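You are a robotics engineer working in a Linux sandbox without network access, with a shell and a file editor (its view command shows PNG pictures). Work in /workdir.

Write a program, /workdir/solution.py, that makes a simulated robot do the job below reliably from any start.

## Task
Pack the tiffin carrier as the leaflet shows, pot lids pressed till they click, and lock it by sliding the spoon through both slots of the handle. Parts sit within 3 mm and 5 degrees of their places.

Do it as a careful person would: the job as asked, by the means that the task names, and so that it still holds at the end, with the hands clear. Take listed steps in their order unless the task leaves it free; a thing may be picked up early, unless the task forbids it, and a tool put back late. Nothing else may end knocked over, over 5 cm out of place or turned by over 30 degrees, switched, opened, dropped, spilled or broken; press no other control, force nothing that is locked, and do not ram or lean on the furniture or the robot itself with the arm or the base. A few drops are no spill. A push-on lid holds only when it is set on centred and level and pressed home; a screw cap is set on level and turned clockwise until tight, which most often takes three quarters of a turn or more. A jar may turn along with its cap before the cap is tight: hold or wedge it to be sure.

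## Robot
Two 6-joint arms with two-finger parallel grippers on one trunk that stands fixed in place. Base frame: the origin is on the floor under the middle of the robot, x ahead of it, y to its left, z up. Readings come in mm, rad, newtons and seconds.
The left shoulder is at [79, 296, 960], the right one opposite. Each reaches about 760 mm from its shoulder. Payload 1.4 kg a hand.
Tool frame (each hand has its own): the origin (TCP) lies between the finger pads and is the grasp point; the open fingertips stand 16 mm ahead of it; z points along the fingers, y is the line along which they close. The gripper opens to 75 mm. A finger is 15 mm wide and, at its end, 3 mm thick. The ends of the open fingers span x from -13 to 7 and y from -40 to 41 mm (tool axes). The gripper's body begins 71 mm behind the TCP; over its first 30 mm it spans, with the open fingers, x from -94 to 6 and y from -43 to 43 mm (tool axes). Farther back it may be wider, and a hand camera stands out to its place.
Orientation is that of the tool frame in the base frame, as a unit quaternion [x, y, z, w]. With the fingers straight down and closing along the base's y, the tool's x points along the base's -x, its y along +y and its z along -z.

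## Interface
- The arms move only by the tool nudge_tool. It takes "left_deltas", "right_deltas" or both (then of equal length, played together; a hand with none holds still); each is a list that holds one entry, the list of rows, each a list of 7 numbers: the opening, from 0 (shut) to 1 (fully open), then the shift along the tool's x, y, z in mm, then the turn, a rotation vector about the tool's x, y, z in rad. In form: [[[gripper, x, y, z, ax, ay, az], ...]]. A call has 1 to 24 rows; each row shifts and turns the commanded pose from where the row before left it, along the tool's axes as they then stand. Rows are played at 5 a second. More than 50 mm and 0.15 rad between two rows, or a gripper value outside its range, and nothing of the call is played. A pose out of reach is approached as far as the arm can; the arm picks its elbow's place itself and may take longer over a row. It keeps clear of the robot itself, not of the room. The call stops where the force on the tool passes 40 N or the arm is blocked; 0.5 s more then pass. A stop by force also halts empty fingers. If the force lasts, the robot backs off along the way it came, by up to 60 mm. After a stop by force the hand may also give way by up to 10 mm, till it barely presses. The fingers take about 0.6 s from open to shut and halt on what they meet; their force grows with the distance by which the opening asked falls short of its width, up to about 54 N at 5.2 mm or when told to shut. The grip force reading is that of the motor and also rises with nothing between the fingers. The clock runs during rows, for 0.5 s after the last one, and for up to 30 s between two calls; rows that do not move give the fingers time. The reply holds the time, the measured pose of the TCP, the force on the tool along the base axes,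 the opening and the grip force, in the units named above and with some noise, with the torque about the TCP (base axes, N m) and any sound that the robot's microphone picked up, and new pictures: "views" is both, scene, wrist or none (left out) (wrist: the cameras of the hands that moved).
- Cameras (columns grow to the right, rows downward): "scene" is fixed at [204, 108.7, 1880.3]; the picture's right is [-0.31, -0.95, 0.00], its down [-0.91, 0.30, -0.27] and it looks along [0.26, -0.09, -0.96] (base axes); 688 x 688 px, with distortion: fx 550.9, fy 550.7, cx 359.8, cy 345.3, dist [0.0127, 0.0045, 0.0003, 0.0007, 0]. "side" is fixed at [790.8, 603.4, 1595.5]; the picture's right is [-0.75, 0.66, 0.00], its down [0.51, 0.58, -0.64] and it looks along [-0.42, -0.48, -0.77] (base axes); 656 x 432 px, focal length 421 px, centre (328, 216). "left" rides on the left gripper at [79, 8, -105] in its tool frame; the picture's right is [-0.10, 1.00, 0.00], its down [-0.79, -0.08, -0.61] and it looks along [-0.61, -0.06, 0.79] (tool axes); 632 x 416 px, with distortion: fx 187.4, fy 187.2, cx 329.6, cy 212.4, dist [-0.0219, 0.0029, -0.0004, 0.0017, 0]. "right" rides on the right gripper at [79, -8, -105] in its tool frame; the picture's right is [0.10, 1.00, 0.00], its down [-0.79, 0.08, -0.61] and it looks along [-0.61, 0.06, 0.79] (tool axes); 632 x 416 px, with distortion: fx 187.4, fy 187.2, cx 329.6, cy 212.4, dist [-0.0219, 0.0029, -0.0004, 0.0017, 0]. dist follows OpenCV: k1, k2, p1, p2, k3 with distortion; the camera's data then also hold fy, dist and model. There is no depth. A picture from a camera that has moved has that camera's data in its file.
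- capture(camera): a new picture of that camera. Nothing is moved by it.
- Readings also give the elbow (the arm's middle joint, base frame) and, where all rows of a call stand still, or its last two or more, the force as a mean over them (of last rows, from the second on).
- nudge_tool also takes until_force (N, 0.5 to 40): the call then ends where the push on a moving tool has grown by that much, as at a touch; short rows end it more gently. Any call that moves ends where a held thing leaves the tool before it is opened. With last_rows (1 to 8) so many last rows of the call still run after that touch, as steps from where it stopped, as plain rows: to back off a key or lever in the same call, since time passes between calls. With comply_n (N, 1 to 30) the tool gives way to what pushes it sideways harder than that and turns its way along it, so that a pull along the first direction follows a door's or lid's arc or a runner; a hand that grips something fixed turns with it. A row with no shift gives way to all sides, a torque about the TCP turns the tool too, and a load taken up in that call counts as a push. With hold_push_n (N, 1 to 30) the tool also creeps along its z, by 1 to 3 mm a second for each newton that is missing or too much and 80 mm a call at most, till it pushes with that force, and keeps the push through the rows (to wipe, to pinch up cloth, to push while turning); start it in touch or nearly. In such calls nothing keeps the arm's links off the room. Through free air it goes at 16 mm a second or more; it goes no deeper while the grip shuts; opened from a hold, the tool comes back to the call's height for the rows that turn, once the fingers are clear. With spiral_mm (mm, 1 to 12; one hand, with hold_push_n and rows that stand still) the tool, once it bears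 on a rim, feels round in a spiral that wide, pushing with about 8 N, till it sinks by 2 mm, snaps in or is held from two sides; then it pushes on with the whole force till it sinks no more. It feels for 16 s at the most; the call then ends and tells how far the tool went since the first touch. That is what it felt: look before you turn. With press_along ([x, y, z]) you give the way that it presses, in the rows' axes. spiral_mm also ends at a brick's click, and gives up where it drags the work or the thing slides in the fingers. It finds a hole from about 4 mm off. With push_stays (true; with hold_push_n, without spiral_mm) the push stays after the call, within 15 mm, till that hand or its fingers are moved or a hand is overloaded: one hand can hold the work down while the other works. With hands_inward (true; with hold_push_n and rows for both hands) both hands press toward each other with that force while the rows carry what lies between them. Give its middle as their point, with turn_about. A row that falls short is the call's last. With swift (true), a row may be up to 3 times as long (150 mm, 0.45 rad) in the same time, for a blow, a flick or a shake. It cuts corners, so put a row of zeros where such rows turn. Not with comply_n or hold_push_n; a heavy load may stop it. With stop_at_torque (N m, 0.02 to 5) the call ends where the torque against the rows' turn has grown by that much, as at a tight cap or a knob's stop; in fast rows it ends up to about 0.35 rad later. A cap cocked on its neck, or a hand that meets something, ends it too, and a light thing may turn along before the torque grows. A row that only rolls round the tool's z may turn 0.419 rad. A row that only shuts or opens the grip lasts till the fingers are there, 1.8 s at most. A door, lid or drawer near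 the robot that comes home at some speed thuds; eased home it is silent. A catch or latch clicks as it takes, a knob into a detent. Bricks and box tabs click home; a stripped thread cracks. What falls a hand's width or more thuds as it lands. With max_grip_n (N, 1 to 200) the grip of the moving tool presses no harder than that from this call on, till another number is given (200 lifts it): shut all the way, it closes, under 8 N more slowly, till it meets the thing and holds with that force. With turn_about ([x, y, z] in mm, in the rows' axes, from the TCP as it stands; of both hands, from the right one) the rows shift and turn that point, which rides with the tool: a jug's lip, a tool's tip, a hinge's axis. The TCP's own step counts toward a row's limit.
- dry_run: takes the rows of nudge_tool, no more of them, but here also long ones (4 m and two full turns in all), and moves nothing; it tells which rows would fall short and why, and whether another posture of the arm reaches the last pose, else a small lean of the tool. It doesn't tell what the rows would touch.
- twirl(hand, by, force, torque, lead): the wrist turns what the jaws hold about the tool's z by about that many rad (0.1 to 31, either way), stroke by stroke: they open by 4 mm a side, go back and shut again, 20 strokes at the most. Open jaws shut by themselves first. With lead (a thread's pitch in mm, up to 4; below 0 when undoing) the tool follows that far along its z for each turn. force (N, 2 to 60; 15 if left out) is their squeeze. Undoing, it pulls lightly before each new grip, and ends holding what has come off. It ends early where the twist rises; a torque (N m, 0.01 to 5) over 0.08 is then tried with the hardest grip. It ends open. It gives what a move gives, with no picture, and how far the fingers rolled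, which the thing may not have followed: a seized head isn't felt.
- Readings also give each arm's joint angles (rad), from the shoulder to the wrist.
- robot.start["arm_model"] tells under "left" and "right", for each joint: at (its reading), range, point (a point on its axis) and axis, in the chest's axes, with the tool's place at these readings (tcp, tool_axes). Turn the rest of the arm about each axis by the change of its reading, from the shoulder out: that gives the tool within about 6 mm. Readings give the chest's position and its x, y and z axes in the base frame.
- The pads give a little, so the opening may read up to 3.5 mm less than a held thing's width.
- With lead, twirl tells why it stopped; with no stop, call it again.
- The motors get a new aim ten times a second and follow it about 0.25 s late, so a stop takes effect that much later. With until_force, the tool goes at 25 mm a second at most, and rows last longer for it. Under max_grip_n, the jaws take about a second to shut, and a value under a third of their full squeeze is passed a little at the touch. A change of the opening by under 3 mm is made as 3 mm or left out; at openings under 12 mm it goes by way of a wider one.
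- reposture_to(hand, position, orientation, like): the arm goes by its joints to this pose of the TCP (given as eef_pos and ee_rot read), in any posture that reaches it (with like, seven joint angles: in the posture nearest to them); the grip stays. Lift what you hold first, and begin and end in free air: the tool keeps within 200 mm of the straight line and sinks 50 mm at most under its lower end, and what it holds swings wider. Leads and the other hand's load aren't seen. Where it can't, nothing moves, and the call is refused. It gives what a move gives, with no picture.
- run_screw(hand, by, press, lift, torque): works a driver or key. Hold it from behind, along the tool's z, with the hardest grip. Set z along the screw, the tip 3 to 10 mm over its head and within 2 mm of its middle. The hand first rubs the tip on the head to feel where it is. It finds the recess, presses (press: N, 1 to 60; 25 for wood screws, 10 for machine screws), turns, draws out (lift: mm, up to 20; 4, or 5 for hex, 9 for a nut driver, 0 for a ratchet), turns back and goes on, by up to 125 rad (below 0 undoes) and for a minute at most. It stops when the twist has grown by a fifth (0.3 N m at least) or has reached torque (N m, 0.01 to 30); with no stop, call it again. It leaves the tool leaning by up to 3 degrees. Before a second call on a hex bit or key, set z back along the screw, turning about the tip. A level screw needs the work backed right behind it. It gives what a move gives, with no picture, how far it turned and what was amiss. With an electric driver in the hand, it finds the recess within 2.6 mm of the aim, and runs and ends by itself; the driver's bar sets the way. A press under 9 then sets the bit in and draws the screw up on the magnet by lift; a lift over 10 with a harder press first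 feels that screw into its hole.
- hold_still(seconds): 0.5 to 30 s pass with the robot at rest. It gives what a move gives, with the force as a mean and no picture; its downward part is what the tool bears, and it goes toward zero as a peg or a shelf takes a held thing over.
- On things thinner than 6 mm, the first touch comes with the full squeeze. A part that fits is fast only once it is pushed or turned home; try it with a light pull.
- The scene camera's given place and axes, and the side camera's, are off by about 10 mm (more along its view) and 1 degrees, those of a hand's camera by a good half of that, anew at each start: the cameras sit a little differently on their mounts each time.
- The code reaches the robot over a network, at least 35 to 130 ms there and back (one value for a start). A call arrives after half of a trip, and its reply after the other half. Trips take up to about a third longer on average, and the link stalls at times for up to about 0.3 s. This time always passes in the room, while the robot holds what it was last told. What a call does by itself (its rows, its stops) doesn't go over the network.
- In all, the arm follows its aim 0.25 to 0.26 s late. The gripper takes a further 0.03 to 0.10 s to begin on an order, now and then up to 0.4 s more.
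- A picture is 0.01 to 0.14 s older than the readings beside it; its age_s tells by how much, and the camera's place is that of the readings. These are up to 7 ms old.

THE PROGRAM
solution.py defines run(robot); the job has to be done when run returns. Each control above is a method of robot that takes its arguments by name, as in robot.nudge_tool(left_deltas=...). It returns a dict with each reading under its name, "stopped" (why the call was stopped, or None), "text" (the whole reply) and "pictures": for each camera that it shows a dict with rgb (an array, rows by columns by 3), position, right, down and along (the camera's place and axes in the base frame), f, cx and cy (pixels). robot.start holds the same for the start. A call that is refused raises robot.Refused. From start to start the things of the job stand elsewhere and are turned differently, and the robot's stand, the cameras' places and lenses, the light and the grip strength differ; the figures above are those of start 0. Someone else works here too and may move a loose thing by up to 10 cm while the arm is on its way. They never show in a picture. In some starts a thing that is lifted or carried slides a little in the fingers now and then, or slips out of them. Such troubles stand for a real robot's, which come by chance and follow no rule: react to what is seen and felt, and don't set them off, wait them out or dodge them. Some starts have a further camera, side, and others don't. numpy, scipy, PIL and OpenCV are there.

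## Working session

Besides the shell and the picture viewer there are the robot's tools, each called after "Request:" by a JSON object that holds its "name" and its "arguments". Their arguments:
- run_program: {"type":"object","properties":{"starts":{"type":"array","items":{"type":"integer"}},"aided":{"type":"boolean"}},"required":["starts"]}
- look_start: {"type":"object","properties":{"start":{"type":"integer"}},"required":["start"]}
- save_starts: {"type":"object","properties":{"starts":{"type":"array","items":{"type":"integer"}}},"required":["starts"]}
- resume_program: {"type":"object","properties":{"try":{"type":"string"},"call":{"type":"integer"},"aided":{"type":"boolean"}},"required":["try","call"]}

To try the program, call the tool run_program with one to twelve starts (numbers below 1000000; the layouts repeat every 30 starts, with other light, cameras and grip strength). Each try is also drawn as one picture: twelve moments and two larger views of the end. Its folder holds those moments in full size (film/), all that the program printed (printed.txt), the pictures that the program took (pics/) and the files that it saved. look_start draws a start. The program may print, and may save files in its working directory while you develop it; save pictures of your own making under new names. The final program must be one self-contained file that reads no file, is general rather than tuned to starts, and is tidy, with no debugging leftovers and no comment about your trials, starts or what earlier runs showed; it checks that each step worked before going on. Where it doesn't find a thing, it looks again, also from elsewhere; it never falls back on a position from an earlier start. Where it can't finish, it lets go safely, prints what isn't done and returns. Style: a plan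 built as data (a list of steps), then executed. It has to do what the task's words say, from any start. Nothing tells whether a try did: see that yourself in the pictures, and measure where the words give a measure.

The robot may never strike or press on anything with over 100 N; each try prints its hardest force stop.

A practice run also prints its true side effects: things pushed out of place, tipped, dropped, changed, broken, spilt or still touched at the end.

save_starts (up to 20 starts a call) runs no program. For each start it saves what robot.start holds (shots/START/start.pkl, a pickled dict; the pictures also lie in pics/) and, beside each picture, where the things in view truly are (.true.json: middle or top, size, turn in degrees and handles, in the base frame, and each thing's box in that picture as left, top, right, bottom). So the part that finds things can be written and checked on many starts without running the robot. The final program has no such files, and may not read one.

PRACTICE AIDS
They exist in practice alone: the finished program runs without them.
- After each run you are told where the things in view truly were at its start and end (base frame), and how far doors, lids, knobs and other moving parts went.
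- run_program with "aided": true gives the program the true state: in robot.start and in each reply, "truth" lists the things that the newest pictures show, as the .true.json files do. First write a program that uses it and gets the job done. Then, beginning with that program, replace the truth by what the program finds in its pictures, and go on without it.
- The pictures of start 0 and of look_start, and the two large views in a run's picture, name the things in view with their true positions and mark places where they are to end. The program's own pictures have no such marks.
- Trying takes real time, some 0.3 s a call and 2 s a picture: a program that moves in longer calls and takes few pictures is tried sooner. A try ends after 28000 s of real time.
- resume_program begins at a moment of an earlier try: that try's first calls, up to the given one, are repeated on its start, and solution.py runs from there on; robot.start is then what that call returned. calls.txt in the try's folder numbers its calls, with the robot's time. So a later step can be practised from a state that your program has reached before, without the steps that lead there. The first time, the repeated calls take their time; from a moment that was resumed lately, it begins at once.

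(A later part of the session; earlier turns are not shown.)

```bash
cd /workdir && cat hooks.py rt.py ed.py lg.py; ls runs | tail -30
```

```text
# ================= DEV HOOKS =================
import pickle, time, base64, zlib, traceback, os
np.set_printoptions(precision=1, suppress=True, linewidth=200)
_print = print
class G: T = {}; robot = None; calls = 0; looks = 0; f = None; t0 = time.time(); last = None; limit = 9999; fails = 0
def log(*a, loud=False):
    _print(*a, file=G.f, flush=True)
    if loud: _print(*a)
class Proxy:
    start = property(lambda s: G.robot.start)
    def __getattr__(s, name):
        if name.startswith('__'): raise AttributeError(name)
        def call(**k):
            if G.calls > G.limit: raise Abort('too many calls')
            t = time.time(); r = getattr(G.robot, name)(**k); u = G.T.setdefault(name[:3], [0, 0]); G.dt = time.time() - t; u[0] += 1; u[1] += round(time.time() - t, 1); G.calls += 1; G.last = r
            if name == 'capture': G.data = r['pictures'][k['camera']]
            return r
        return call
import sys, types
_m = sys.modules.get('core') if __name__ == 'core' else types.ModuleType('core')
for _k, _v in list(globals().items()):
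    if isinstance(_v, type) and _v.__module__ == __name__: _v.__module__ = 'core'; setattr(_m, _k, _v)
sys.modules['core'] = _m
Body.__getstate__ = lambda b: {**b.__dict__, 'own_shape': b.own_shape if b.name == 'fingers' else None}
def _set(b, d):
    b.__dict__.update(d); b.own_shape = {n: s for n, s, _ in THINGS}.get(b.name, d.get('own_shape', d.get('shape')))
def _sets(s, d): s.__dict__.update({'scale': np.ones(3), 'gripped': s, **d})
Shape.__setstate__ = _sets
Body.__setstate__ = _set
def six(T): v = to_vector(T); return np.r_[v[:3], np.degrees(v[3:])]
def wrap(cls, name, after=None, before=None):
    f = getattr(cls, name)
    def g(*a, **k):
        if before: before(*a, **k)
        try: r = f(*a, **k)
        except Setback as e:
            if after and name in ('play',): after('STOP ' + str(e), *a, **k)
            raise
        if after: after(r, *a, **k)
        return r
    setattr(cls, name, g)
BASEKEYS = ('stopped', 'text', 'time_s', 'pictures', 'chest')
TN = {'pot': 'chutney pot', 'roll': 'pitha roll', 'divider': 'cross divider', 'white laddoo': 'white coconut laddoo', 'handle': 'carrier handle', 'spoon': 'locking spoon'}
def true_of(b, truth=None):
    c = [t for t in truth or G.last.get('truth', ()) if t['name'] == TN.get(b.name, b.name)]
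    if not c: return ''
    t = min(c, key=lambda t: np.linalg.norm(t['centre'] - b.pose[:3, 3])); return 'T[%d %d %d y%d t%d]' % (*t['centre'], t['yaw'], t['tilt'])
def v(a, n=1): return '[' + ' '.join(f'{x:.{n}f}' for x in a) + ']'
def a_play(r, arm, commands, **k):
    c = commands[-1]; rd = arm.flange.reading; L = G.last
    extra = {a: b for a, b in L.items() if not a.startswith(BASEKEYS + ('left_', 'right_', 'truth')) and 'allow' not in a}
    log(f'   c{G.calls} {arm.side[0]}{len(commands)} t{L["time_s"]:.1f} r{G.dt:.1f}', v(arm.pose[:3, 3]), 'lag', v(c[:3, 3] - rd[:3, 3]), '%.1f' % apart(c, rd)[1], 'F', v(arm.force, 0), f'g{arm.gap}/{L[arm.side + "_finger_force"]:.0f}', true_of(arm.load) if arm.load else '', r or '', extra or '', k or '')
    if r: log(L['text'][:1500])
wrap(Arm, 'play', a_play)
def a_creep(r, arm, target, *a, **k): m = arm.miss(target); log('   creep ->', v(m[:3]), v(np.degrees(m[3:])), '' if r else 'SHORT')
wrap(Arm, 'creep', a_creep)
def b_sight(w, picture, arm=None):
    G.before = {b: b.local.copy() for b in w.bodies}; G.hb = arm.pose if arm else None; G.looks += 1
    if DUMP:
        rob = w.robot; pickle.dump((zlib.compress(pickle.dumps((w, arm))), G.data, G.last.get('truth')), open(f'L{G.looks:03d}.pkl', 'wb'))
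def a_sight(r, w, picture, arm=None):
    txt = ''
    for b in w.bodies:
        d = six(inverse(G.before[b]) @ b.local)
        if b in G.focus or (b.seen > 100 and b.support < .25): txt += f' | {b.name} {b.seen:.0f} s{b.support:.2f} c{-1 if b.colour is None else b.colour:.1f} d{v(d)}'
    log(f'  LOOK {G.looks} c{G.calls}', arm.side[0] + ' hand%s fg%.2f' % (v(six(inverse(G.hb) @ arm.pose)), arm.fingers.support) if arm else 'scene', txt)
    if DUMP: pickle.dump((picture.pose, [(b.name, b.pose, b.seen, b.support) for b in w.bodies], arm and (arm.pose, arm.gap, arm.sign)), open(f'P{G.looks:03d}.pkl', 'wb'))
G.focus = ()
wrap(World, 'sight', a_sight, b_sight)
wrap(Job, 'watch', None, lambda job, arm, *b, **k: setattr(G, 'focus', b))
wrap(World, 'locate', None, lambda w, s, p: log(' locate', [b.name for b in s] if len(s) < 9 else 'all', len(p)))
def describe(T):
    z = T[:3, 2]; y = T[:3, 1]; h = np.degrees(np.arctan2(-y[0], y[1])); zz = inverse(turn(Z, h))[:3, :3] @ z
    return 'h%.0f p%.0f r%.0f' % (h, np.degrees(np.arcsin(zz[0])), np.degrees(np.arcsin(y[2])))
G.quiet = False
def a_choose(way, job, step, *a, **k):
    if G.quiet: return
    log(f' WAY {step.name} {way.arm.side} cost {way.cost:.1f} drop {way.drop} from', way.part.pose[:3, 3], 'pick', describe(way.origin @ way.grip), 'put', describe(job.goal(step) @ way.put_turn @ way.grip), 'grip', way.grip[:3, 3])
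wrap(Job, 'choose', a_choose)
def a_reh(r, job, place, limit): log(' REHEARSE', v(six(place)), '%.1f' % r, 'cpu %.0f' % time.process_time())
_reh = Job.rehearse
def rehearse(job, step, place, limit=np.inf):
    G.quiet = True; r = _reh(job, step, place, limit); G.quiet = False; a_reh(r, job, place, limit); return r
Job.rehearse = rehearse
wrap(Job, 'misfit', lambda r, job, part, step: log('  MISFIT', part.name, v(r), v(six(inverse(job.goal(step)) @ part.pose))))
def print(*a, **k):
    if 'file' not in k: _print('!!', *a, file=G.f, flush=True)
    _print(*a, **k)
def tpose(t): return pose(t['centre']) @ turn(Z, t['yaw'])
def report(job, step):
    F = job.frame.pose; txt = ''
    log('  FRAME', v(six(F)), *[f'| {b.name} {v(six(inverse(F) @ b.pose))} {true_of(b)}' for b in job.packed][-2:])
    truth = (G.last or {}).get('truth') or ()
    if step.action != 'pack' or not job.packed or not truth: return
    b = job.packed[-1]; ref = [t for t in truth if t['name'] == ('red tin' if step.name.startswith('pot') or step.name == 'green tin' else 'green tin')]
    mine = [t for t in truth if t['name'] == TN.get(b.name, b.name)]
    if mine and ref:
        t = min(mine, key=lambda t: np.linalg.norm(t['centre'] - b.pose[:3, 3])); R = pose(ref[0]['centre']) @ turn(Z, (ref[0]['yaw'] + 180) % 180 - 90)
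        log('  TRUE', b.name, v(carry(inverse(R), t['centre'])), 'yaw %.0f tilt %.0f' % ((t['yaw'] - yaw_of(R)) % 180 - 90, t['tilt']), 'basetilt', ref[0]['tilt'], 'est', v(six(inverse(job.goal(step)) @ b.pose)), 'goal', v(step.place[:3, 3]))
class Abort(Exception): pass
Job.ATTEMPTS = 4
def run(robot):
    G.robot = robot; G.f = open('log.txt', 'w'); first = 0
    key = round(robot.start['left_eef_pos'][0] + robot.start['right_eef_pos'][1], 1); steps = SUBSETS.get(key, SUBSETS[None])
    log('BEGIN', time.time(), key, steps)
    try:
        if STATE: job, first, G.calls, G.looks = pickle.loads(zlib.decompress(base64.b64decode(STATE)))
        else: job = Job(Proxy())
        G.limit = G.calls + 150 + 27 * len([k for k in steps if k >= first])
        for k in [k for k in steps if k >= first]:
            open(f'S{k:02d}.bin', 'wb').write(zlib.compress(pickle.dumps((job, k, G.calls, G.looks))))
            log(f'STEP {k} {PLAN[k].name} call {G.calls} real {time.time() - G.t0:.0f} cpu {time.process_time():.0f}', {a: (b[0], round(b[1])) for a, b in G.T.items()})
            ok = job.do(PLAN[k]); report(job, PLAN[k])
            if not ok:
                log('FAILED', k, PLAN[k].name, loud=True); G.fails += 1; job.finish()
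                if G.fails > 2 or any(a.load for a in job.world.arms) or PLAN[k].name.endswith('tin'): break
                job.packed += job.candidates(PLAN[k])[:1]
        open(f'S{k + 1:02d}.bin', 'wb').write(zlib.compress(pickle.dumps((job, k + 1, G.calls, G.looks))))
        job.finish(); log('DONE call', G.calls, loud=True)
    except Exception:
        log(traceback.format_exc()[-1500:]); print(traceback.format_exc().splitlines()[-1])
    log('END', G.calls, round(time.time() - G.t0), round(time.process_time()), G.T, (G.last or {}).get('time_s'), time.time())
_loc = World.locate
def _locked(w, s, p):
    import fcntl
    try: f = open('/tmp/loc%d' % (os.getpid() % 3), 'w'); fcntl.flock(f, fcntl.LOCK_EX)
    except OSError: f = None
    try: return _loc(w, s, p)
    finally: f and f.close()
World.locate = _locked
# rt.py run step look : state of the job at a step, with the world as it was after a look
from off import *
G.f=sys.stdout; print=core._print
def at(run,n):
    d=rdir(run); z,data,truth=pickle.load(open(f'{d}/L{n:03d}.pkl','rb')); w,arm=pickle.loads(zlib.decompress(z)); p=Picture(data); p.pose=(arm.camera if arm else w.scene).pose; p.block_out(arm.hulls() if arm else [])
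    core.DUMP=0; w.sight(p,arm); return w,arm
def why(w,arm,T,gap,without=None,load=None):
    own=gripper_balls(gap); 
    if load is not None: own=np.r_[own,load]
    P=np.r_[carry(T,own[:,:3]),arm.linkage.balls(T[None])[0,:,:3]]; r=np.r_[own[:,3],arm.linkage.balls(T[None])[0,:,3]]; out=[((P[:,2]-r-759).min(),'table',carry(inverse(T),P[(P[:,2]-r).argmin()]))]
    for b in w.bodies:
        if not b.rides_on(without):
            d=np.min([s.distance(P) for s in b.solids()],0)-r; out.append((d.min(),b.name,carry(inverse(T),P[d.argmin()])))
    return ' | '.join(f'{n} {d:.1f} {v(p,0)}' for d,n,p in sorted(out,key=lambda o:o[0])[:2])
def loadballs(arm): return arm.load and np.concatenate([s.placed(arm.load.local).balls() for s in arm.load.shape.solids])
def sub(p,a,b,n=1):
    p=p if '.' in p else __import__('glob').glob(f'/workdir/src/s{p}_*.py')[0]
    s=open(p).read(); assert a in s,(p,a); assert n!=1 or s.count(a)==1,('many',p,a); open(p,'w').write(s.replace(a,b))
def cut(p,a,b,new):
    p=p if '.' in p else __import__('glob').glob(f'/workdir/src/s{p}_*.py')[0]
    s=open(p).read(); i=s.index(a); j=s.index(b,i) if b else len(s); open(p,'w').write(s[:i]+new+s[j:])
# lg.py run step_from step_to [filter]: compact log view
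import sys,re
run,a,b=sys.argv[1],int(sys.argv[2]),int(sys.argv[3]); lo,hi=(int(x) for x in sys.argv[4].split('-')) if len(sys.argv)>4 else (0,9999)
on=False; c=0; name=''
for l in open(f'runs/{run}/log.txt'):
    l=l.rstrip()
    m=re.match(r'STEP (\d+) (.*) call',l)
    if m: on=a<=int(m.group(1))<=b; name=m.group(2); l=l.split(' real')[0]
    if not on or re.match(r'(left|right|chest|time_s|stopped|heard)',l): continue
    m=re.match(r'\s+c(\d+) ',l)
    if m:
        c=int(m.group(1)); l=re.sub(r' t[\d.]+ r[\d.]+','',l); l=re.sub(r"\{'max_grip_n.*",'',l); l=re.sub(r"\{'the (\w+) (\w+) leant on something, up to (\d+) N': ''",r'LEANT \2 \3',l); l=re.sub(r'/\d+','',l)
    if not lo<=c<=hi and not l.startswith(('STEP','!!',' WAY')): continue
    if l.startswith('   creep') and 'SHORT' not in l: continue
    if l.startswith('  LOOK'):
        p=l.split(' | '); l=re.sub(r' hand\[([^ ]+ [^ ]+ [^ ]+) [^\]]*\]',r' h[\1]',p[0]); 
        for q in p[1:]:
            d=[float(x) for x in q[q.index('d[')+2:-1].split()]
            if q.startswith(name) and (max(map(abs,d))>0.05) or max(map(abs,d))>0.9: l+=' | '+re.sub(r' c-?[\d.]+','',q)
    print(l.strip().replace('-0.0','0').replace('0.0','0'))
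029_start61
029_start63
029_start65
029_start68
029_start73
029_start78
029_start82
029_start89
030_start103
030_start112
030_start61
030_start63
030_start90
030_start91
030_start92
030_start93
030_start94
030_start95
030_start98
030_start99
031_start37
031_start43
031_start92
031_start93
032_start35
032_start37
032_start92
032_start93
033_start35
033_start92
```

```bash
cd /workdir && cat src/s5*.py
```

```text
# ---------------------------------------------------------------- where things truly are

def doubt(across, up, tilt, yaw):
    """Standard deviations of a pose, from mm and degrees."""
    return np.r_[across, across, up, np.radians([tilt, tilt, yaw])]


class Belief:
    """The joint uncertainty of all estimated poses (a Kalman filter's covariance)."""

    def __init__(self):
        self.covariance = np.zeros((0, 0))
        self.nodes = []

    def enter(self, node, sizes):
        start = len(self.covariance)
        self.covariance = np.pad(self.covariance, (0, len(sizes)))
        self.nodes.append(node)
        node.slot = slice(start, start + len(sizes))
        self.loosen(node, np.diag(sizes))

    def loosen(self, node, motions, keep=1.0):
        """Keeps that share of a node's error and adds a fresh one, made of the motions in a matrix's columns."""
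        self.covariance[node.slot] *= keep
        self.covariance[:, node.slot] *= keep
        self.covariance[node.slot, node.slot] += motions @ motions.T

    def correct(self, change):
        for node in self.nodes:
            node.correct(change[node.slot])

    def snapshot(self):
        return self.covariance.copy(), [dict(vars(node)) for node in self.nodes]

    def restore(self, snapshot):
        self.covariance = snapshot[0].copy()
        for node, fields in zip(self.nodes, snapshot[1]):
            vars(node).update(fields)

    def jacobian(self, node):
        """How a node twists in the world with each of the estimated numbers."""
        result = np.zeros((6, len(self.covariance)))
        while node is not None:
            result[:, node.slot] = node.twists()
            node = node.parent
        return result


class Node:
    """A frame whose pose in its parent is estimated."""

    def __init__(self, belief, parent, local, sizes):
        self.parent, self.local = parent, local
        belief.enter(self, sizes)

    @property
    def pose(self):
        return self.local if self.parent is None else self.parent.pose @ self.local

    def twists(self):
        return adjoint(self.pose)

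    def correct(self, change):
        self.local = self.local @ from_vector(change)

    def rides_on(self, other):
        return self is other or (self.parent is not None and self.parent.rides_on(other))


class Flange(Node):
    """Where an arm's tool stands, going by its reading and by the errors learned of that arm."""

    def __init__(self, belief, linkage, reading):
        self.linkage, self.errors = linkage, np.zeros(len(linkage.ERROR_SIZES))
        super().__init__(belief, None, reading, linkage.ERROR_SIZES)
        self.read(reading)

    def read(self, reading):
        self.reading, self.modes = reading, self.linkage.error_modes(reading)
        self.correct(0)

    def offset(self, modes):
        centre = pose(self.linkage.wrist)
        return centre @ from_vector(modes @ self.errors) @ inverse(centre)

    def correct(self, change):
        self.errors = self.errors + change
        self.local = self.reading @ self.offset(self.modes)

    def twists(self):
        return adjoint(self.reading @ pose(self.linkage.wrist)) @ self.modes

    def reading_for(self, target):
        """The reading at which the tool truly stands at the target."""
        reading = target @ inverse(self.offset(self.modes))
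        for _ in range(2):
            reading = target @ inverse(self.offset(self.linkage.error_modes(reading)))
        return reading


class Body(Node):
    """A node with a shape. After a look, `seen` is the length of its edges in view, `support` how well they fit."""

    def __init__(self, belief, name, shape, parent=None):
        super().__init__(belief, parent, np.eye(4), np.zeros(6))
        self.belief, self.name, self.own_shape = belief, name, shape
        self.seen, self.support, self.colour = 0.0, 0.0, None

    @property
    def in_hand(self):
        return self.parent is not None and not isinstance(self.parent, Body)

    @property
    def shape(self):
        return self.own_shape.gripped if self.in_hand else self.own_shape

    def loosen(self, sizes, keep=1.0):
        self.belief.loosen(self, np.diag(sizes * self.shape.shown), keep)

    def may_have_moved(self, factor):
        """Allows for what can happen to the body between two looks, times a factor."""
        if self.parent is None:
            self.loosen(min(factor, max(3, self.shape.radius / 5)) * doubt(1.5, 0.1, 0.1, 0.8))
        elif not self.in_hand:
            self.loosen(factor * doubt(0.3, 0.1, 0.1, 0.2))
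        elif self.shape.globes:
            self.belief.loosen(self, factor * self.shape.slack * adjoint(inverse(self.local))[:, :3] * [0.7, 0.2, 0.7])
        else:
            in_the_jaws = adjoint(inverse(self.local)) * np.r_[1, 0.4, 1, np.radians([1, 2, 1])]
            self.belief.loosen(self, factor * self.shape.slack * self.shape.shown[:, None] * in_the_jaws)

    def settle(self, parent, frame, sizes):
        """Takes the body to be at that pose in the world, and to ride on the parent from now on."""
        self.parent, self.local = parent, frame if parent is None else inverse(parent.pose) @ frame
        self.loosen(sizes, keep=0)

    def shows_well(self):
        return self.seen > 40 and self.support > 0.28 and (self.colour is None or self.colour > 0.35)

    def is_missing(self):
        """Whether the last picture had a good view of a loose body's place and showed nothing of it there."""
        in_view = self.parent is None and self.shape.radius > 0 and self.seen > max(110, 4 * self.shape.radius)
        return in_view and self.support < 0.15 and (self.colour is None or self.colour < 0.3)

    def solids(self):
        frame = self.pose
        return [solid.placed(frame) for solid in self.shape.solids]


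class Sighting:
    """Brings the belief into line with the edges in one picture."""

    EDGE_WEIGHT = 0.35
    LEAST_SUPPORT = 0.22

    def __init__(self, belief, picture, camera, bodies, fingers=None):
        self.belief, self.picture, self.camera = belief, picture, camera
        self.bodies, self.fingers = bodies + [fingers] * (fingers is not None), fingers
        self.change = np.zeros(len(belief.covariance))
        self.random = np.random.default_rng(0)
        self.edges = {}

    def apply(self, change):
        self.belief.correct(change)
        self.change += change
        self.picture.pose = self.camera.pose

    def pick_edges(self):
        """Keeps, of each body, the edge points that the camera can see."""
        self.picture.pose = self.camera.pose
        eye = self.picture.pose[:3, 3]
        solids = [solid for body in self.bodies for solid in body.solids()]
        outlines = [body.shape.outline(carry(inverse(body.pose), eye)) for body in self.bodies]
        owner = np.concatenate([np.full(len(points), k) for k, (points, _) in enumerate(outlines)])
        points = np.concatenate([carry(body.pose, points) for body, (points, _) in zip(self.bodies, outlines)])
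        shown = self.picture.shows(points) | np.array([body is self.fingers for body in self.bodies])[owner]
        shown[shown] = ~hidden_by(solids, eye, points[shown])
        self.edges = {body: (points[shown[owner == k]], spans[shown[owner == k]])
                      for k, (body, (points, spans)) in enumerate(zip(self.bodies, outlines))
                      if shown[owner == k].sum() >= 6}
        return solids

    def linearise(self, body):
        """Pixels, normals and weights of a body's edge points, their flow, and the twist that drives it."""
        points, spans = self.edges[body]
        frame = body.pose
        points = carry(frame, points)
        flow = self.picture.flow(points)
        tangents = np.einsum("nij,nj->ni", flow[..., :3], spans @ frame[:3, :3].T)
        weights = np.minimum(np.linalg.norm(tangents, axis=1) / 3, 1)
        twist = self.belief.jacobian(body) - self.belief.jacobian(self.camera)
        return self.picture.project(points), unit(tangents[:, ::-1] * [1, -1]), weights, flow, twist

    def search(self, bodies, covariance):
        """Tries many poses of the bodies within their doubt and moves to the best. Returns the doubt left."""
        parts = [self.linearise(body) for body in bodies if body in self.edges]
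        if not parts:
            return covariance
        pixels, normals, weights = (np.concatenate([part[k] for part in parts]) for k in range(3))
        slopes = np.concatenate([flow @ twist for *_, flow, twist in parts])
        chosen = evenly(weights, 300)
        pixels, normals, slopes = pixels[chosen], normals[chosen], slopes[chosen]
        flat = slopes.reshape(2 * len(chosen), -1)
        values, vectors = np.linalg.eigh(covariance)
        root = vectors * np.sqrt(np.maximum(values, 0))
        _, sizes, ways = np.linalg.svd(flat @ root, full_matrices=False)
        modes, sizes = root @ ways[:6].T, sizes[:6] / np.sqrt(len(chosen)) + 1e-6
        if sizes[0] < 0.7:
            return covariance
        moves, best, width = (flat @ modes).T, np.zeros((1, 6)), np.full(6, 1.4)
        for sigma in [s for s in (8, 4, 2) if s < sizes[0]] + [1, 1]:
            tries = best[self.random.integers(len(best), size=1500)] + self.random.normal(size=(1500, 6)) * width
            tries[:len(best)], tries[-1] = best, 0
            scores = self.picture.edge_score(pixels + (tries @ moves).reshape(len(tries), -1, 2), normals, sigma)
            merit = scores.mean(1) - dot(tries, tries) * 0.15 / (weights.sum() + 10)
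            best, width = tries[np.argsort(-merit)[:20]], np.minimum(0.7, 0.5 * sigma / sizes)
        self.apply(modes @ best[0])
        return covariance - (modes * (sizes ** 2 / (sizes ** 2 + 0.1))) @ modes.T

    def refine(self, bodies, sigmas):
        """Draws the bodies' edges to the nearest ones in the picture. Returns the covariance after that."""
        prior = posterior = self.belief.covariance
        bodies = [body for body in bodies if body in self.edges]
        for sigma in sigmas if bodies else ():
            information, pull = np.zeros_like(prior), np.zeros(len(prior))
            for body in bodies:
                pixels, normals, weights, flow, twist = self.linearise(body)
                offsets, clear = self.picture.edges_across(pixels, normals, int(2.5 * sigma + 1))
                near = clear * np.exp(-0.5 * (offsets / sigma) ** 2)
                total = near.sum(1)
                trust = weights * np.minimum(total, 1) * total / (total + 0.15)
                body.seen, body.support = 3 * weights.sum(), trust.sum() / weights.sum()
                slopes = np.einsum("ni,nij->nj", normals, flow)
                trusted = slopes.T * trust * self.EDGE_WEIGHT
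                information += twist.T @ (trusted @ slopes) @ twist
                pull += twist.T @ (trusted @ (dot(near, offsets) / np.maximum(total, 1e-9)))
            posterior = np.linalg.solve(np.eye(len(prior)) + prior @ information, prior)
            self.apply(posterior @ (pull + information @ self.change) - self.change)
        return (posterior + posterior.T) / 2

    def judge_colours(self, solids):
        for body in self.bodies:
            spots = carry(body.pose, body.shape.spots)
            spots = spots[self.picture.shows(spots) & ~hidden_by(solids, self.picture.pose[:3, 3], spots)]
            enough = len(spots) >= 3 and body.shape.colour != "steel"
            body.colour = self.picture.likeness(body.shape.colour, self.picture.project(spots)).mean() if enough else None

    def run(self, groups):
        """Each group of bodies is first searched for as one. Bodies that don't fit are left as they were."""
        for body in self.bodies:
            body.seen = body.support = 0.0
        left = self.belief.covariance
        self.pick_edges()
        for group in groups:
            left = self.search(group, left)
        self.pick_edges()
        for body in sorted(self.edges, key=lambda body: -len(self.edges[body][0])):
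            left = self.search([body], left)
        self.refine(self.bodies, (1.3, 1.0))
        solids = self.pick_edges()
        self.refine(self.bodies, (0.9, 0.7, 0.7))
        self.judge_colours(solids)
        fitting = [body for body in self.edges if body.support > self.LEAST_SUPPORT]
        if fitting:
            self.belief.covariance = self.refine(fitting, (0.7, 0.7, 0.7))
        else:
            self.apply(-self.change.copy())
```

```bash
cd /workdir && export OMP_NUM_THREADS=1; python3 lg.py 030_start103 12 13 | cut -c1-260
```

```text
STEP 12 orange laddoo call 348
WAY orange laddoo right cost 14.0 drop 20 from [ 577.8 -427.3  759. ] pick h10 p40 r-5 put h62 p39 r-5 grip [-6.   1.1 29.8]
c349 r3 [546.0 -69.8 885.3] lag [0.7 1.5 -0.7] 0.7 F [3 1 0] g12.6
c350 r3 [514.7 -57.5 884.9] lag [1.0 2.6 1.0] 0.8 F [3 2 -0] g12.6
c351 r7 [479.2 -130.8 923.0] lag [-0.1 1.1 -0.4] 0.2 F [3 3 -0] g12.6
c352 r8 [570.2 -423.0 845.7] lag [0.9 1.9 -2.2] 0.4 F [-5 1 0] g12.6
c353 r1 [570.5 -422.3 845.3] lag [0.6 1.2 -1.8] 0.5 F [1 -1 0] g48.6
LOOK 95 c354 r h[-0.5 -1.2 -0.7] fg0.55  | orange laddoo 143 s0.57 d[0.1 0.3 0 0 0 0]
c355 r3 [571.3 -424.3 818.6] lag [0.4 0.8 -2.4] 0.3 F [0 0 0] g48.6
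c356 r3 [572.1 -426.2 788.2] lag [0 0.4 -1.4] 0.1 F [-1 1 1] g48.6
c357 r2 [572.1 -426.2 787.9] lag [0 0.4 -1.1] 0.3 F [-0 0 -0] g36.3
c358 r4 [572.1 -427.1 840.8] lag [0.1 1.6 0.5] 0.3 F [0 -0 -2] g36.3 T[570 -415 830 y-3 t0]
LOOK 96 c359 r h[-0.3 1.4 0.3] fg0.60  | orange laddoo 90 s0.59 d[0 0.2 0.3 0 0 0]
c360 r10 [465.2 -218.0 1008.6] lag [1.8 -1.0 1.9] 0.4 F [-2 0 -3] g36.3 T[462 -203 997 y49 t1]
LOOK 97 c361 r h[-0.3 0.4 -0.2] fg0.52  | orange laddoo 90 s0.44 d[-0.1 0 0 0 0 0]
c362 r10 [534.7 -109.0 1011.9] lag [0.3 0.9 -0.4] 0.3 F [-3 -1 -1] g36.3 T[533 -97 1001 y49 t1]
c363 r9 [558.7 -65.7 911.3] lag [1.9 0.7 -0.4] 0.5 F [-4 -2 -1] g36.3 T[558 -54 901 y49 t1]
LOOK 98 c364 r h[0 -0.7 -0.4] fg0.51  | divider 250 s0.20 d[0 -0.8 0.3 1.0 -0.6 1.5]
c365 r3 [560.2 -66.0 881.8] lag [0.6 1.2 -1.4] 0.5 F [-1 -1 0] g36.3 T[558 -52 871 y49 t1]
LOOK 99 c366 r h[0 0.4 -0.1] fg0.50  | frame 400 s0.38 d[-1.0 0.7 0 -0.1 0 -0.1]
LOOK 100 c366 r h[0 0.4 -0.1] fg0.50  | frame 400 s0.38 d[-1.0 0.7 0 -0.1 0 -0.1]
c367 r2 [560 -67.4 866.9] lag [1.1 1.4 -2.0] 0.6 F [1 -1 1] g36.3 T[558 -53 856 y49 t1]
c368 r1 [560.5 -67.2 866.4] lag [0.6 1.2 -1.5] 0.5 F [-0 1 0] g40.2
c369 r3 [558.8 -65.1 893.6] lag [0.5 0.4 0.9] 0.5 F [2 1 -1] g40.2
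LOOK 101 c370 r h[0.6 -0.4 0.5] fg0.47  | orange laddoo 30 s0.57 d[0.3 0.1 0 0 0 0]
MISFIT orange laddoo [0.2 0 0] [-0.2 -0.1 0 0 0 80.1]
FRAME [551.2 -95.4 759.4 0.1 0.2 162.7] | divider [-1.1 0.2 61.5 -2.3 1.3 -178.6] T[548 -87 836 y-18 t1] | orange laddoo [-0.9 -34.6 57.7 0.7 0.8 -100.6] T[558 -53 835 y49 t1]
TRUE orange laddoo [-1.3 34.5 -7.0] yaw -22 tilt 1 basetilt 1 est [-0.2 -0.1 0 0 0 80.1] goal [0 35.0 3.4]
STEP 13 orange laddoo call 370
WAY orange laddoo right cost 17.2 drop 20 from [ 647.8 -426.5  758.9] pick h0 p45 r-5 put h-38 p45 r-6 grip [-7.1  1.  29.3]
c371 r5 [499.2 -82.1 917.9] lag [1.4 1.7 0.8] 0.4 F [2 1 -0] g40.2
c372 r5 [441.5 -96.6 944.0] lag [0.8 0.7 0.2] 0.5 F [1 2 1] g40.2
c373 r8 [490.4 -178.5 920.1] lag [1.8 1.8 -1.0] 0.4 F [-2 -0 0] g40.2
c374 r8 [542.3 -259.1 893.7] lag [0.4 1.9 -0.9] 0.3 F [-4 0 0] g40.2
c375 r8 [590.6 -339.1 868.5] lag [1.1 1.1 -1.2] 0.4 F [-4 -0 -0] g40.2
c376 r8 [640.4 -419.0 844.0] lag [1.3 -0.4 -2.1] 0.2 F [-2 1 1] g40.2
c377 r1 [640.3 -419.1 844.1] lag [1.4 -0.3 -2.2] 0.2 F [-1 0 0] g49.2
LOOK 102 c378 r h[-0.9 0.8 0.1] fg0.50  | orange laddoo 144 s0.41 d[0 -0.2 0 0 0 0]
c379 r3 [641.9 -423.2 817.6] lag [0.2 1.2 -3.1] 0.2 F [-1 0 -0] g49.2
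c380 r3 [641.1 -424.3 787.2] lag [0.1 -0.6 -1.7] 0.2 F [-2 0 1] g49.2
c381 r1 [640.4 -425.8 787.2] lag [0.6 0.1 -0.9] 0.3 F [-1 0 -1] g49.2
c382 r2 [640.8 -425.9 787.7] lag [0.2 0.1 -1.4] 0.2 F [1 -0 1] g36.9
c383 r4 [639.0 -426.0 840.5] lag [2.2 0 1.0] 0.1 F [1 1 -2] g36.9 T[638 -416 830 y0 t1]
LOOK 103 c384 r h[0.2 0.8 0.4] fg0.47  | orange laddoo 84 s0.52 d[0.1 0.1 0.5 0 0 0]
c385 r17 [426.6 -124.1 911.5] lag [0.9 1.4 0.6] 0.3 F [-1 -3 -1] g36.9 T[427 -120 901 y-38 t1]
LOOK 104 c386 r h[-0.8 -0.5 0.7] fg0.57
c387 r4 [483.0 -123.0 912.8] lag [0.6 0.6 -0.9] 0.4 F [-3 -2 -1] g36.9 T[482 -117 902 y-38 t1]
c388 r4 [537.0 -122.5 912.4] lag [0.6 0.9 -1.3] 0.3 F [-4 -3 -1] g36.9 T[536 -116 903 y-38 t1]
LOOK 105 c389 r h[0.3 0.5 -1.0] fg0.55  | orange laddoo 84 s0.60 d[0.1 0 0 0 0 0]
c390 r3 [535.7 -124.9 881.5] lag [1.6 1.7 -1.2] 0.3 F [-4 -3 -1] g36.9 T[535 -119 871 y-38 t1]
c391 r1 [536.7 -124.4 881.1] lag [1.1 2.1 -0.7] 0.3 F [-2 -2 -0] g36.9 T[536 -119 871 y-38 t1]
LOOK 106 c392 r h[0.5 0.2 -0.3] fg0.56
c393 r2 [537.9 -122.8 868.6] lag [-0.4 0.5 -3.0] 0.8 F [-3 -1 1] g36.9 T[538 -117 859 y-38 t1]
c394 r1 [537.9 -123.2 866.7] lag [-1.6 -0.1 -2.4] 1.0 F [-4 -2 -0] g36.9 T[538 -117 857 y-38 t1]
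c395 r1 [537.7 -123.3 866.4] lag [-2.5 -0.7 -2.2] 1.2 F [3 4 2] g36.9 T[538 -118 856 y-38 t1]
c396 r1 [536.7 -123.7 866.8] lag [-2.5 -1.0 -2.5] 1.0 F [1 1 1] g36.9 T[536 -118 856 y-38 t1]
c397 r1 [536.6 -123.8 866.4] lag [-2.4 -0.9 -2.1] 1.2 F [2 3 2] g40.8
c398 r3 [535.3 -123.8 893.9] lag [0.8 1.5 0.1] 0.2 F [-4 -4 -2] g40.8
LOOK 107 c399 r h[-0.8 0.1 -0.6] fg0.52  | frame 888 s0.29 d[-4.7 3.2 -0.1 -0.2 0.1 -2.4] | orange laddoo 42 s0.54 d[-1.6 1.1 -0.1 0 0 0]
MISFIT orange laddoo [2.4 0 0] [-0.9 2.2 -0.1 0 0 -20.1]
FRAME [554.7 -101.1 759.4 0 -0.1 160.3] | orange laddoo [-1.3 -35.3 57.6 0.6 1.0 -100.6] T[565 -59 835 y45 t1] | orange laddoo [0.6 32.7 58.5 0.5 -1.3 159.3] T[537 -120 836 y-40 t1]
TRUE orange laddoo [-2.5 -32.6 -6.0] yaw 73 tilt 1 basetilt 1 est [-0.9 2.2 -0.1 0 0 -20.1] goal [0 -35.0 3.4]
```

```bash
cd /workdir && grep -E "^STEP|FRAME|WAY|REHEARSE|!!" runs/030_start92/log.txt | cut -c1-170 | head -70
```

```text
STEP 0 frame call 0 real 0 cpu 1 {}
 REHEARSE [481.8 -35.0 759.0 0.1 0.3 0.2] 2.8 cpu 106
  FRAME [481.8 -35.0 759.0 0.1 0.3 0.2]
STEP 1 red tin call 12 real 1189 cpu 106 {'nud': (8, 67), 'cap': (4, 27)}
 WAY red tin left cost 1.8 drop 0 from [368.6 309.9 759.1] pick h-80 p40 r0 put h-80 p40 r-0 grip [-63.3  -9.7  52.8]
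  FRAME [481.8 -37.2 758.9 0.2 0.3 4.8] | red tin [1.0 -0.4 4.1 -0.4 -0.5 2.9] T[483 -52 791 y-80 t0]
STEP 2 handle call 49 real 1477 cpu 116 {'nud': (37, 296), 'cap': (12, 50)}
 REHEARSE [359.0 -35.3 758.9 -0.2 0.1 -0.1] 92.8 cpu 138
 REHEARSE [314.1 312.7 758.6 0.0 0.0 0.0] 92.8 cpu 155
  FRAME [481.8 -37.2 758.9 0.2 0.3 4.8] | red tin [1.0 -0.4 4.1 -0.4 -0.5 2.9] T[483 -52 791 y-80 t0]
STEP 3 pot call 49 real 1585 cpu 155 {'nud': (37, 296), 'cap': (12, 50)}
 WAY pot right cost 3.4 drop 0 from [ 319.6 -200.2  758.8] pick h75 p5 r-0 put h78 p5 r-0 grip [-3.4  0.  41.5]
  FRAME [481.2 -39.5 758.9 0.0 0.1 7.5] | red tin [2.0 1.2 4.1 -0.1 -0.2 2.4] T[483 -52 791 y-80 t0] | pot [-13.7 -28.5 7.7 -0.1 -0.3 72.6] T[471 -83 784 y5 t0]
STEP 4 pot call 74 real 1753 cpu 161 {'nud': (56, 442), 'cap': (18, 64)}
 WAY pot right cost 4.5 drop 0 from [ 318.8 -339.2  758.9] pick h-80 p5 r-0 put h-65 p5 r0 grip [-3.4  0.  41.5]
  FRAME [482.9 -37.6 759.2 -0.2 0.1 6.1] | pot [-14.8 -28.8 7.4 -0.0 -0.5 73.1] T[472 -83 784 y4 t0] | pot [-17.6 29.7 7.8 -0.2 -0.6 -72.0] T[463 -25 784 y-77 t0]
STEP 5 pot call 104 real 1912 cpu 169 {'nud': (79, 569), 'cap': (25, 82)}
 WAY pot right cost 2.6 drop 0 from [ 319.  -269.7  758.9] pick h75 p25 r-0 put h9 p25 r-0 grip [-4.3  0.  42.5]
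  FRAME [482.2 -35.3 759.1 -0.0 0.1 8.6] | pot [-16.4 28.1 8.0 0.9 -0.3 -73.6] T[463 -25 784 y-77 t0] | pot [35.2 -0.8 7.6 0.4 -0.3 1.3] T[519 -46 784 y-155 t0]
STEP 6 pot lid call 131 real 2033 cpu 175 {'nud': (99, 670), 'cap': (32, 96)}
 WAY pot lid right cost 4.8 drop 0 from [ 388.9 -270.   759. ] pick h35 p5 r0 put h80 p5 r-0 grip [-2.4  0.  20.5]
  FRAME [482.2 -35.4 759.0 -0.1 0.1 8.8] | pot [35.2 -1.3 7.7 0.4 -0.3 0.8] T[519 -46 784 y-155 t0] | pot lid [-16.2 -32.5 35.3 -0.3 -0.3 70.8] 
STEP 7 pot lid call 158 real 2168 cpu 181 {'nud': (119, 779), 'cap': (39, 115)}
 WAY pot lid right cost 4.9 drop 0 from [ 388.8 -200.1  758.9] pick h35 p5 r-0 put h-70 p5 r0 grip [-2.4  0.  20.5]
  FRAME [482.6 -35.2 759.0 -0.0 -0.0 8.6] | pot lid [-16.1 -31.4 34.3 0.5 -0.6 70.8]  | pot lid [-16.4 28.1 34.5 0.3 0.7 -78.9] 
STEP 8 pot lid call 187 real 2316 cpu 187 {'nud': (141, 904), 'cap': (46, 130)}
 WAY pot lid right cost 3.6 drop 0 from [ 388.8 -340.1  759. ] pick h50 p25 r0 put h-1 p25 r-0 grip [-4.6  0.  21.5]
  FRAME [482.3 -35.5 758.9 0.0 0.0 8.7] | pot lid [-16.2 27.8 34.3 -0.2 1.8 -79.2]  | pot lid [34.4 -1.2 34.0 0.3 -0.6 -9.2] 
STEP 9 carrier lid call 216 real 2462 cpu 192 {'nud': (164, 1029), 'cap': (52, 146)}
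  FRAME [482.3 -35.5 758.9 0.0 0.0 8.7] | pot lid [-16.2 27.8 34.3 -0.2 1.8 -79.2]  | pot lid [34.4 -1.2 34.0 0.3 -0.6 -9.2] 
STEP 10 green tin call 216 real 2462 cpu 192 {'nud': (164, 1029), 'cap': (52, 146)}
 WAY green tin left cost 1.6 drop 0 from [529.4 310.3 758.9] pick h-70 p40 r0 put h-61 p40 r-0 grip [-60.6 -20.5  52.8]
  FRAME [482.9 -34.6 758.9 -0.1 -0.1 7.6] | pot lid [34.5 -1.1 33.9 1.1 -0.2 -9.2]  | green tin [0.2 -0.3 55.5 0.9 0.0 -1.0] T[484 -51 842 y-83 t1]
STEP 11 divider call 247 real 2610 cpu 198 {'nud': (188, 1151), 'cap': (59, 164)}
 WAY divider right cost 13.7 drop 0 from [ 498.9 -225.1  758.7] pick h45 p50 r0 put h52 p51 r1 grip [22.9 22.9 35.6]
  FRAME [482.2 -34.6 758.9 -0.1 -0.1 7.6] | green tin [0.4 -0.0 55.3 1.2 0.1 -0.8] T[484 -51 842 y-83 t1] | divider [1.0 -0.7 59.3 1.4 -0.3 -0.9] T[485 -51 836 y7 t1]
STEP 12 orange laddoo call 270 real 2706 cpu 203 {'nud': (204, 1225), 'cap': (66, 181)}
 WAY orange laddoo right cost 8.6 drop 17 from [ 538.8 -352.1  759. ] pick h-10 p40 r-5 put h87 p41 r-5 grip [-6.   1.1 29.8]
  FRAME [482.1 -33.7 758.8 -0.0 -0.0 7.9] | divider [1.1 -0.3 59.0 1.2 -0.2 -1.2] T[485 -51 836 y7 t1] | orange laddoo [0.4 34.3 59.5 1.0 -0.9 79.0] T[479 -16 837 y97 t1]
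STEP 13 orange laddoo call 291 real 2811 cpu 209 {'nud': (219, 1308), 'cap': (72, 194)}
 WAY orange laddoo right cost 9.5 drop 20 from [ 468.7 -352.2  759.1] pick h-10 p10 r-0 put h97 p11 r-0 grip [ 1.1  0.  31.2]
!! orange laddoo: the right arm was stopped: stopped in row 12 (right hand): the held thing left the tool; the commanded pose is now the measured one
 WAY orange laddoo right cost 9.9 drop 20 from [ 432.1 -223.3  759. ] pick h10 p10 r0 put h97 p11 r0 grip [ 1.1  0.  31.2]
  FRAME [482.6 -35.6 759.1 -0.1 0.1 7.6] | orange laddoo [0.3 34.5 59.5 1.1 -0.9 79.1] T[479 -16 837 y97 t1] | orange laddoo [-0.1 -35.1 58.0 1.0 -1.0 89.0] T[488 -86 835
STEP 14 white laddoo call 345 real 3110 cpu 233 {'nud': (258, 1545), 'cap': (87, 229)}
 WAY white laddoo right cost 6.8 drop 17 from [ 469.  -422.5  759. ] pick h-20 p25 r-0 put h7 p25 r1 grip [-2.5  0.  31. ]
  FRAME [482.5 -35.1 759.1 -0.1 0.1 7.7] | orange laddoo [0.1 -35.5 58.2 0.8 -1.0 88.8] T[488 -86 835 y141 t1] | white laddoo [34.8 -2.5 58.9 1.2 -0.1 -0.8] T[518 -48 836
STEP 15 white laddoo call 366 real 3215 cpu 238 {'nud': (273, 1630), 'cap': (93, 243)}
 WAY white laddoo right cost 5.7 drop 17 from [ 539.2 -422.5  759. ] pick h-20 p30 r0 put h7 p30 r1 grip [-3.7  0.  30.7]
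  FRAME [482.9 -35.4 759.1 -0.1 0.0 8.0] | white laddoo [35.7 -2.3 58.9 1.1 -0.1 -0.8] T[519 -48 836 y27 t1] | white laddoo [-34.9 0.6 58.9 1.1 -0.1 -0.9] T[449 -55 836 y
STEP 16 yellow tin call 385 real 3306 cpu 244 {'nud': (287, 1701), 'cap': (98, 256)}
 WAY yellow tin right cost 1.3 drop 0 from [324.1 150.7 759.1] pick h80 p30 r0 put h88 p30 r-0 grip [63.5 -8.2 53.4]
  FRAME [483.0 -35.0 759.1 -0.0 -0.1 7.7] | white laddoo [-35.3 0.4 58.9 1.2 -0.1 -0.3] T[449 -55 836 y27 t1] | yellow tin [0.6 0.7 105.4 -0.1 1.9 -179.9] 
STEP 17 roll call 406 real 3403 cpu 249 {'nud': (301, 1776), 'cap': (105, 272)}
 WAY roll right cost 7.2 drop 8 from [ 395.8 -425.6  759.2] pick h-90 p25 r-10 put h98 p26 r-10 grip [ -2.2 -12.2  22.9]
!! roll: the fingers missed the roll
 WAY roll right cost 7.4 drop 8 from [ 291.3 -425.5  759.1] pick h-90 p30 r-10 put h98 p31 r-10 grip [-2.2 -4.3 22.6]
  FRAME [482.4 -34.8 758.9 -0.0 0.1 7.5] | yellow tin [0.4 0.8 105.5 -0.1 2.0 -179.8]  | roll [33.9 1.0 108.8 1.3 0.0 0.5] T[517 -44 878 y98 t1]
STEP 18 roll call 459 real 3659 cpu 268 {'nud': (341, 1982), 'cap': (118, 300)}
 WAY roll right cost 5.8 drop 8 from [ 343.6 -425.5  759.1] pick h-90 p35 r0 put h98 p36 r0 grip [-0.   3.6 22.4]
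!! roll: the right arm was stopped: stopped in row 6 (right hand): the held thing left the tool; the commanded pose is now the measured one
 WAY roll right cost 6.3 drop 8 from [ 397.2 -425.9  758.8] pick h-89 p35 r-0 put h98 p36 r0 grip [-0.   3.6 22.4]
!! roll: the fingers missed the roll
 WAY roll right cost 6.6 drop 8 from [ 345. -426.  759.] pick h-90 p15 r-10 put h98 p16 r-10 grip [-2.3 -9.9 23.3]
  FRAME [482.3 -34.6 758.9 -0.0 0.1 7.7] | roll [34.0 1.3 109.0 1.3 0.1 0.5] T[517 -44 878 y98 t1] | roll [-3.0 0.9 109.0 1.4 0.1 -0.1] T[484 -52 878 y98 t1]
STEP 19 roll call 528 real 3978 cpu 288 {'nud': (394, 2238), 'cap': (134, 337)}
 WAY roll right cost 7.2 drop 8 from [ 393.2 -425.9  759. ] pick h-90 p15 r0 put h98 p16 r0 grip [-0.  -0.9 23.5]
!! roll: the fingers missed the roll
 WAY roll right cost 8.0 drop 8 from [ 391.7 -426.2  759. ] pick h-90 p25 r-0 put h98 p26 r0 grip [-0.   5.8 23.1]
!! roll: the fingers missed the roll
```

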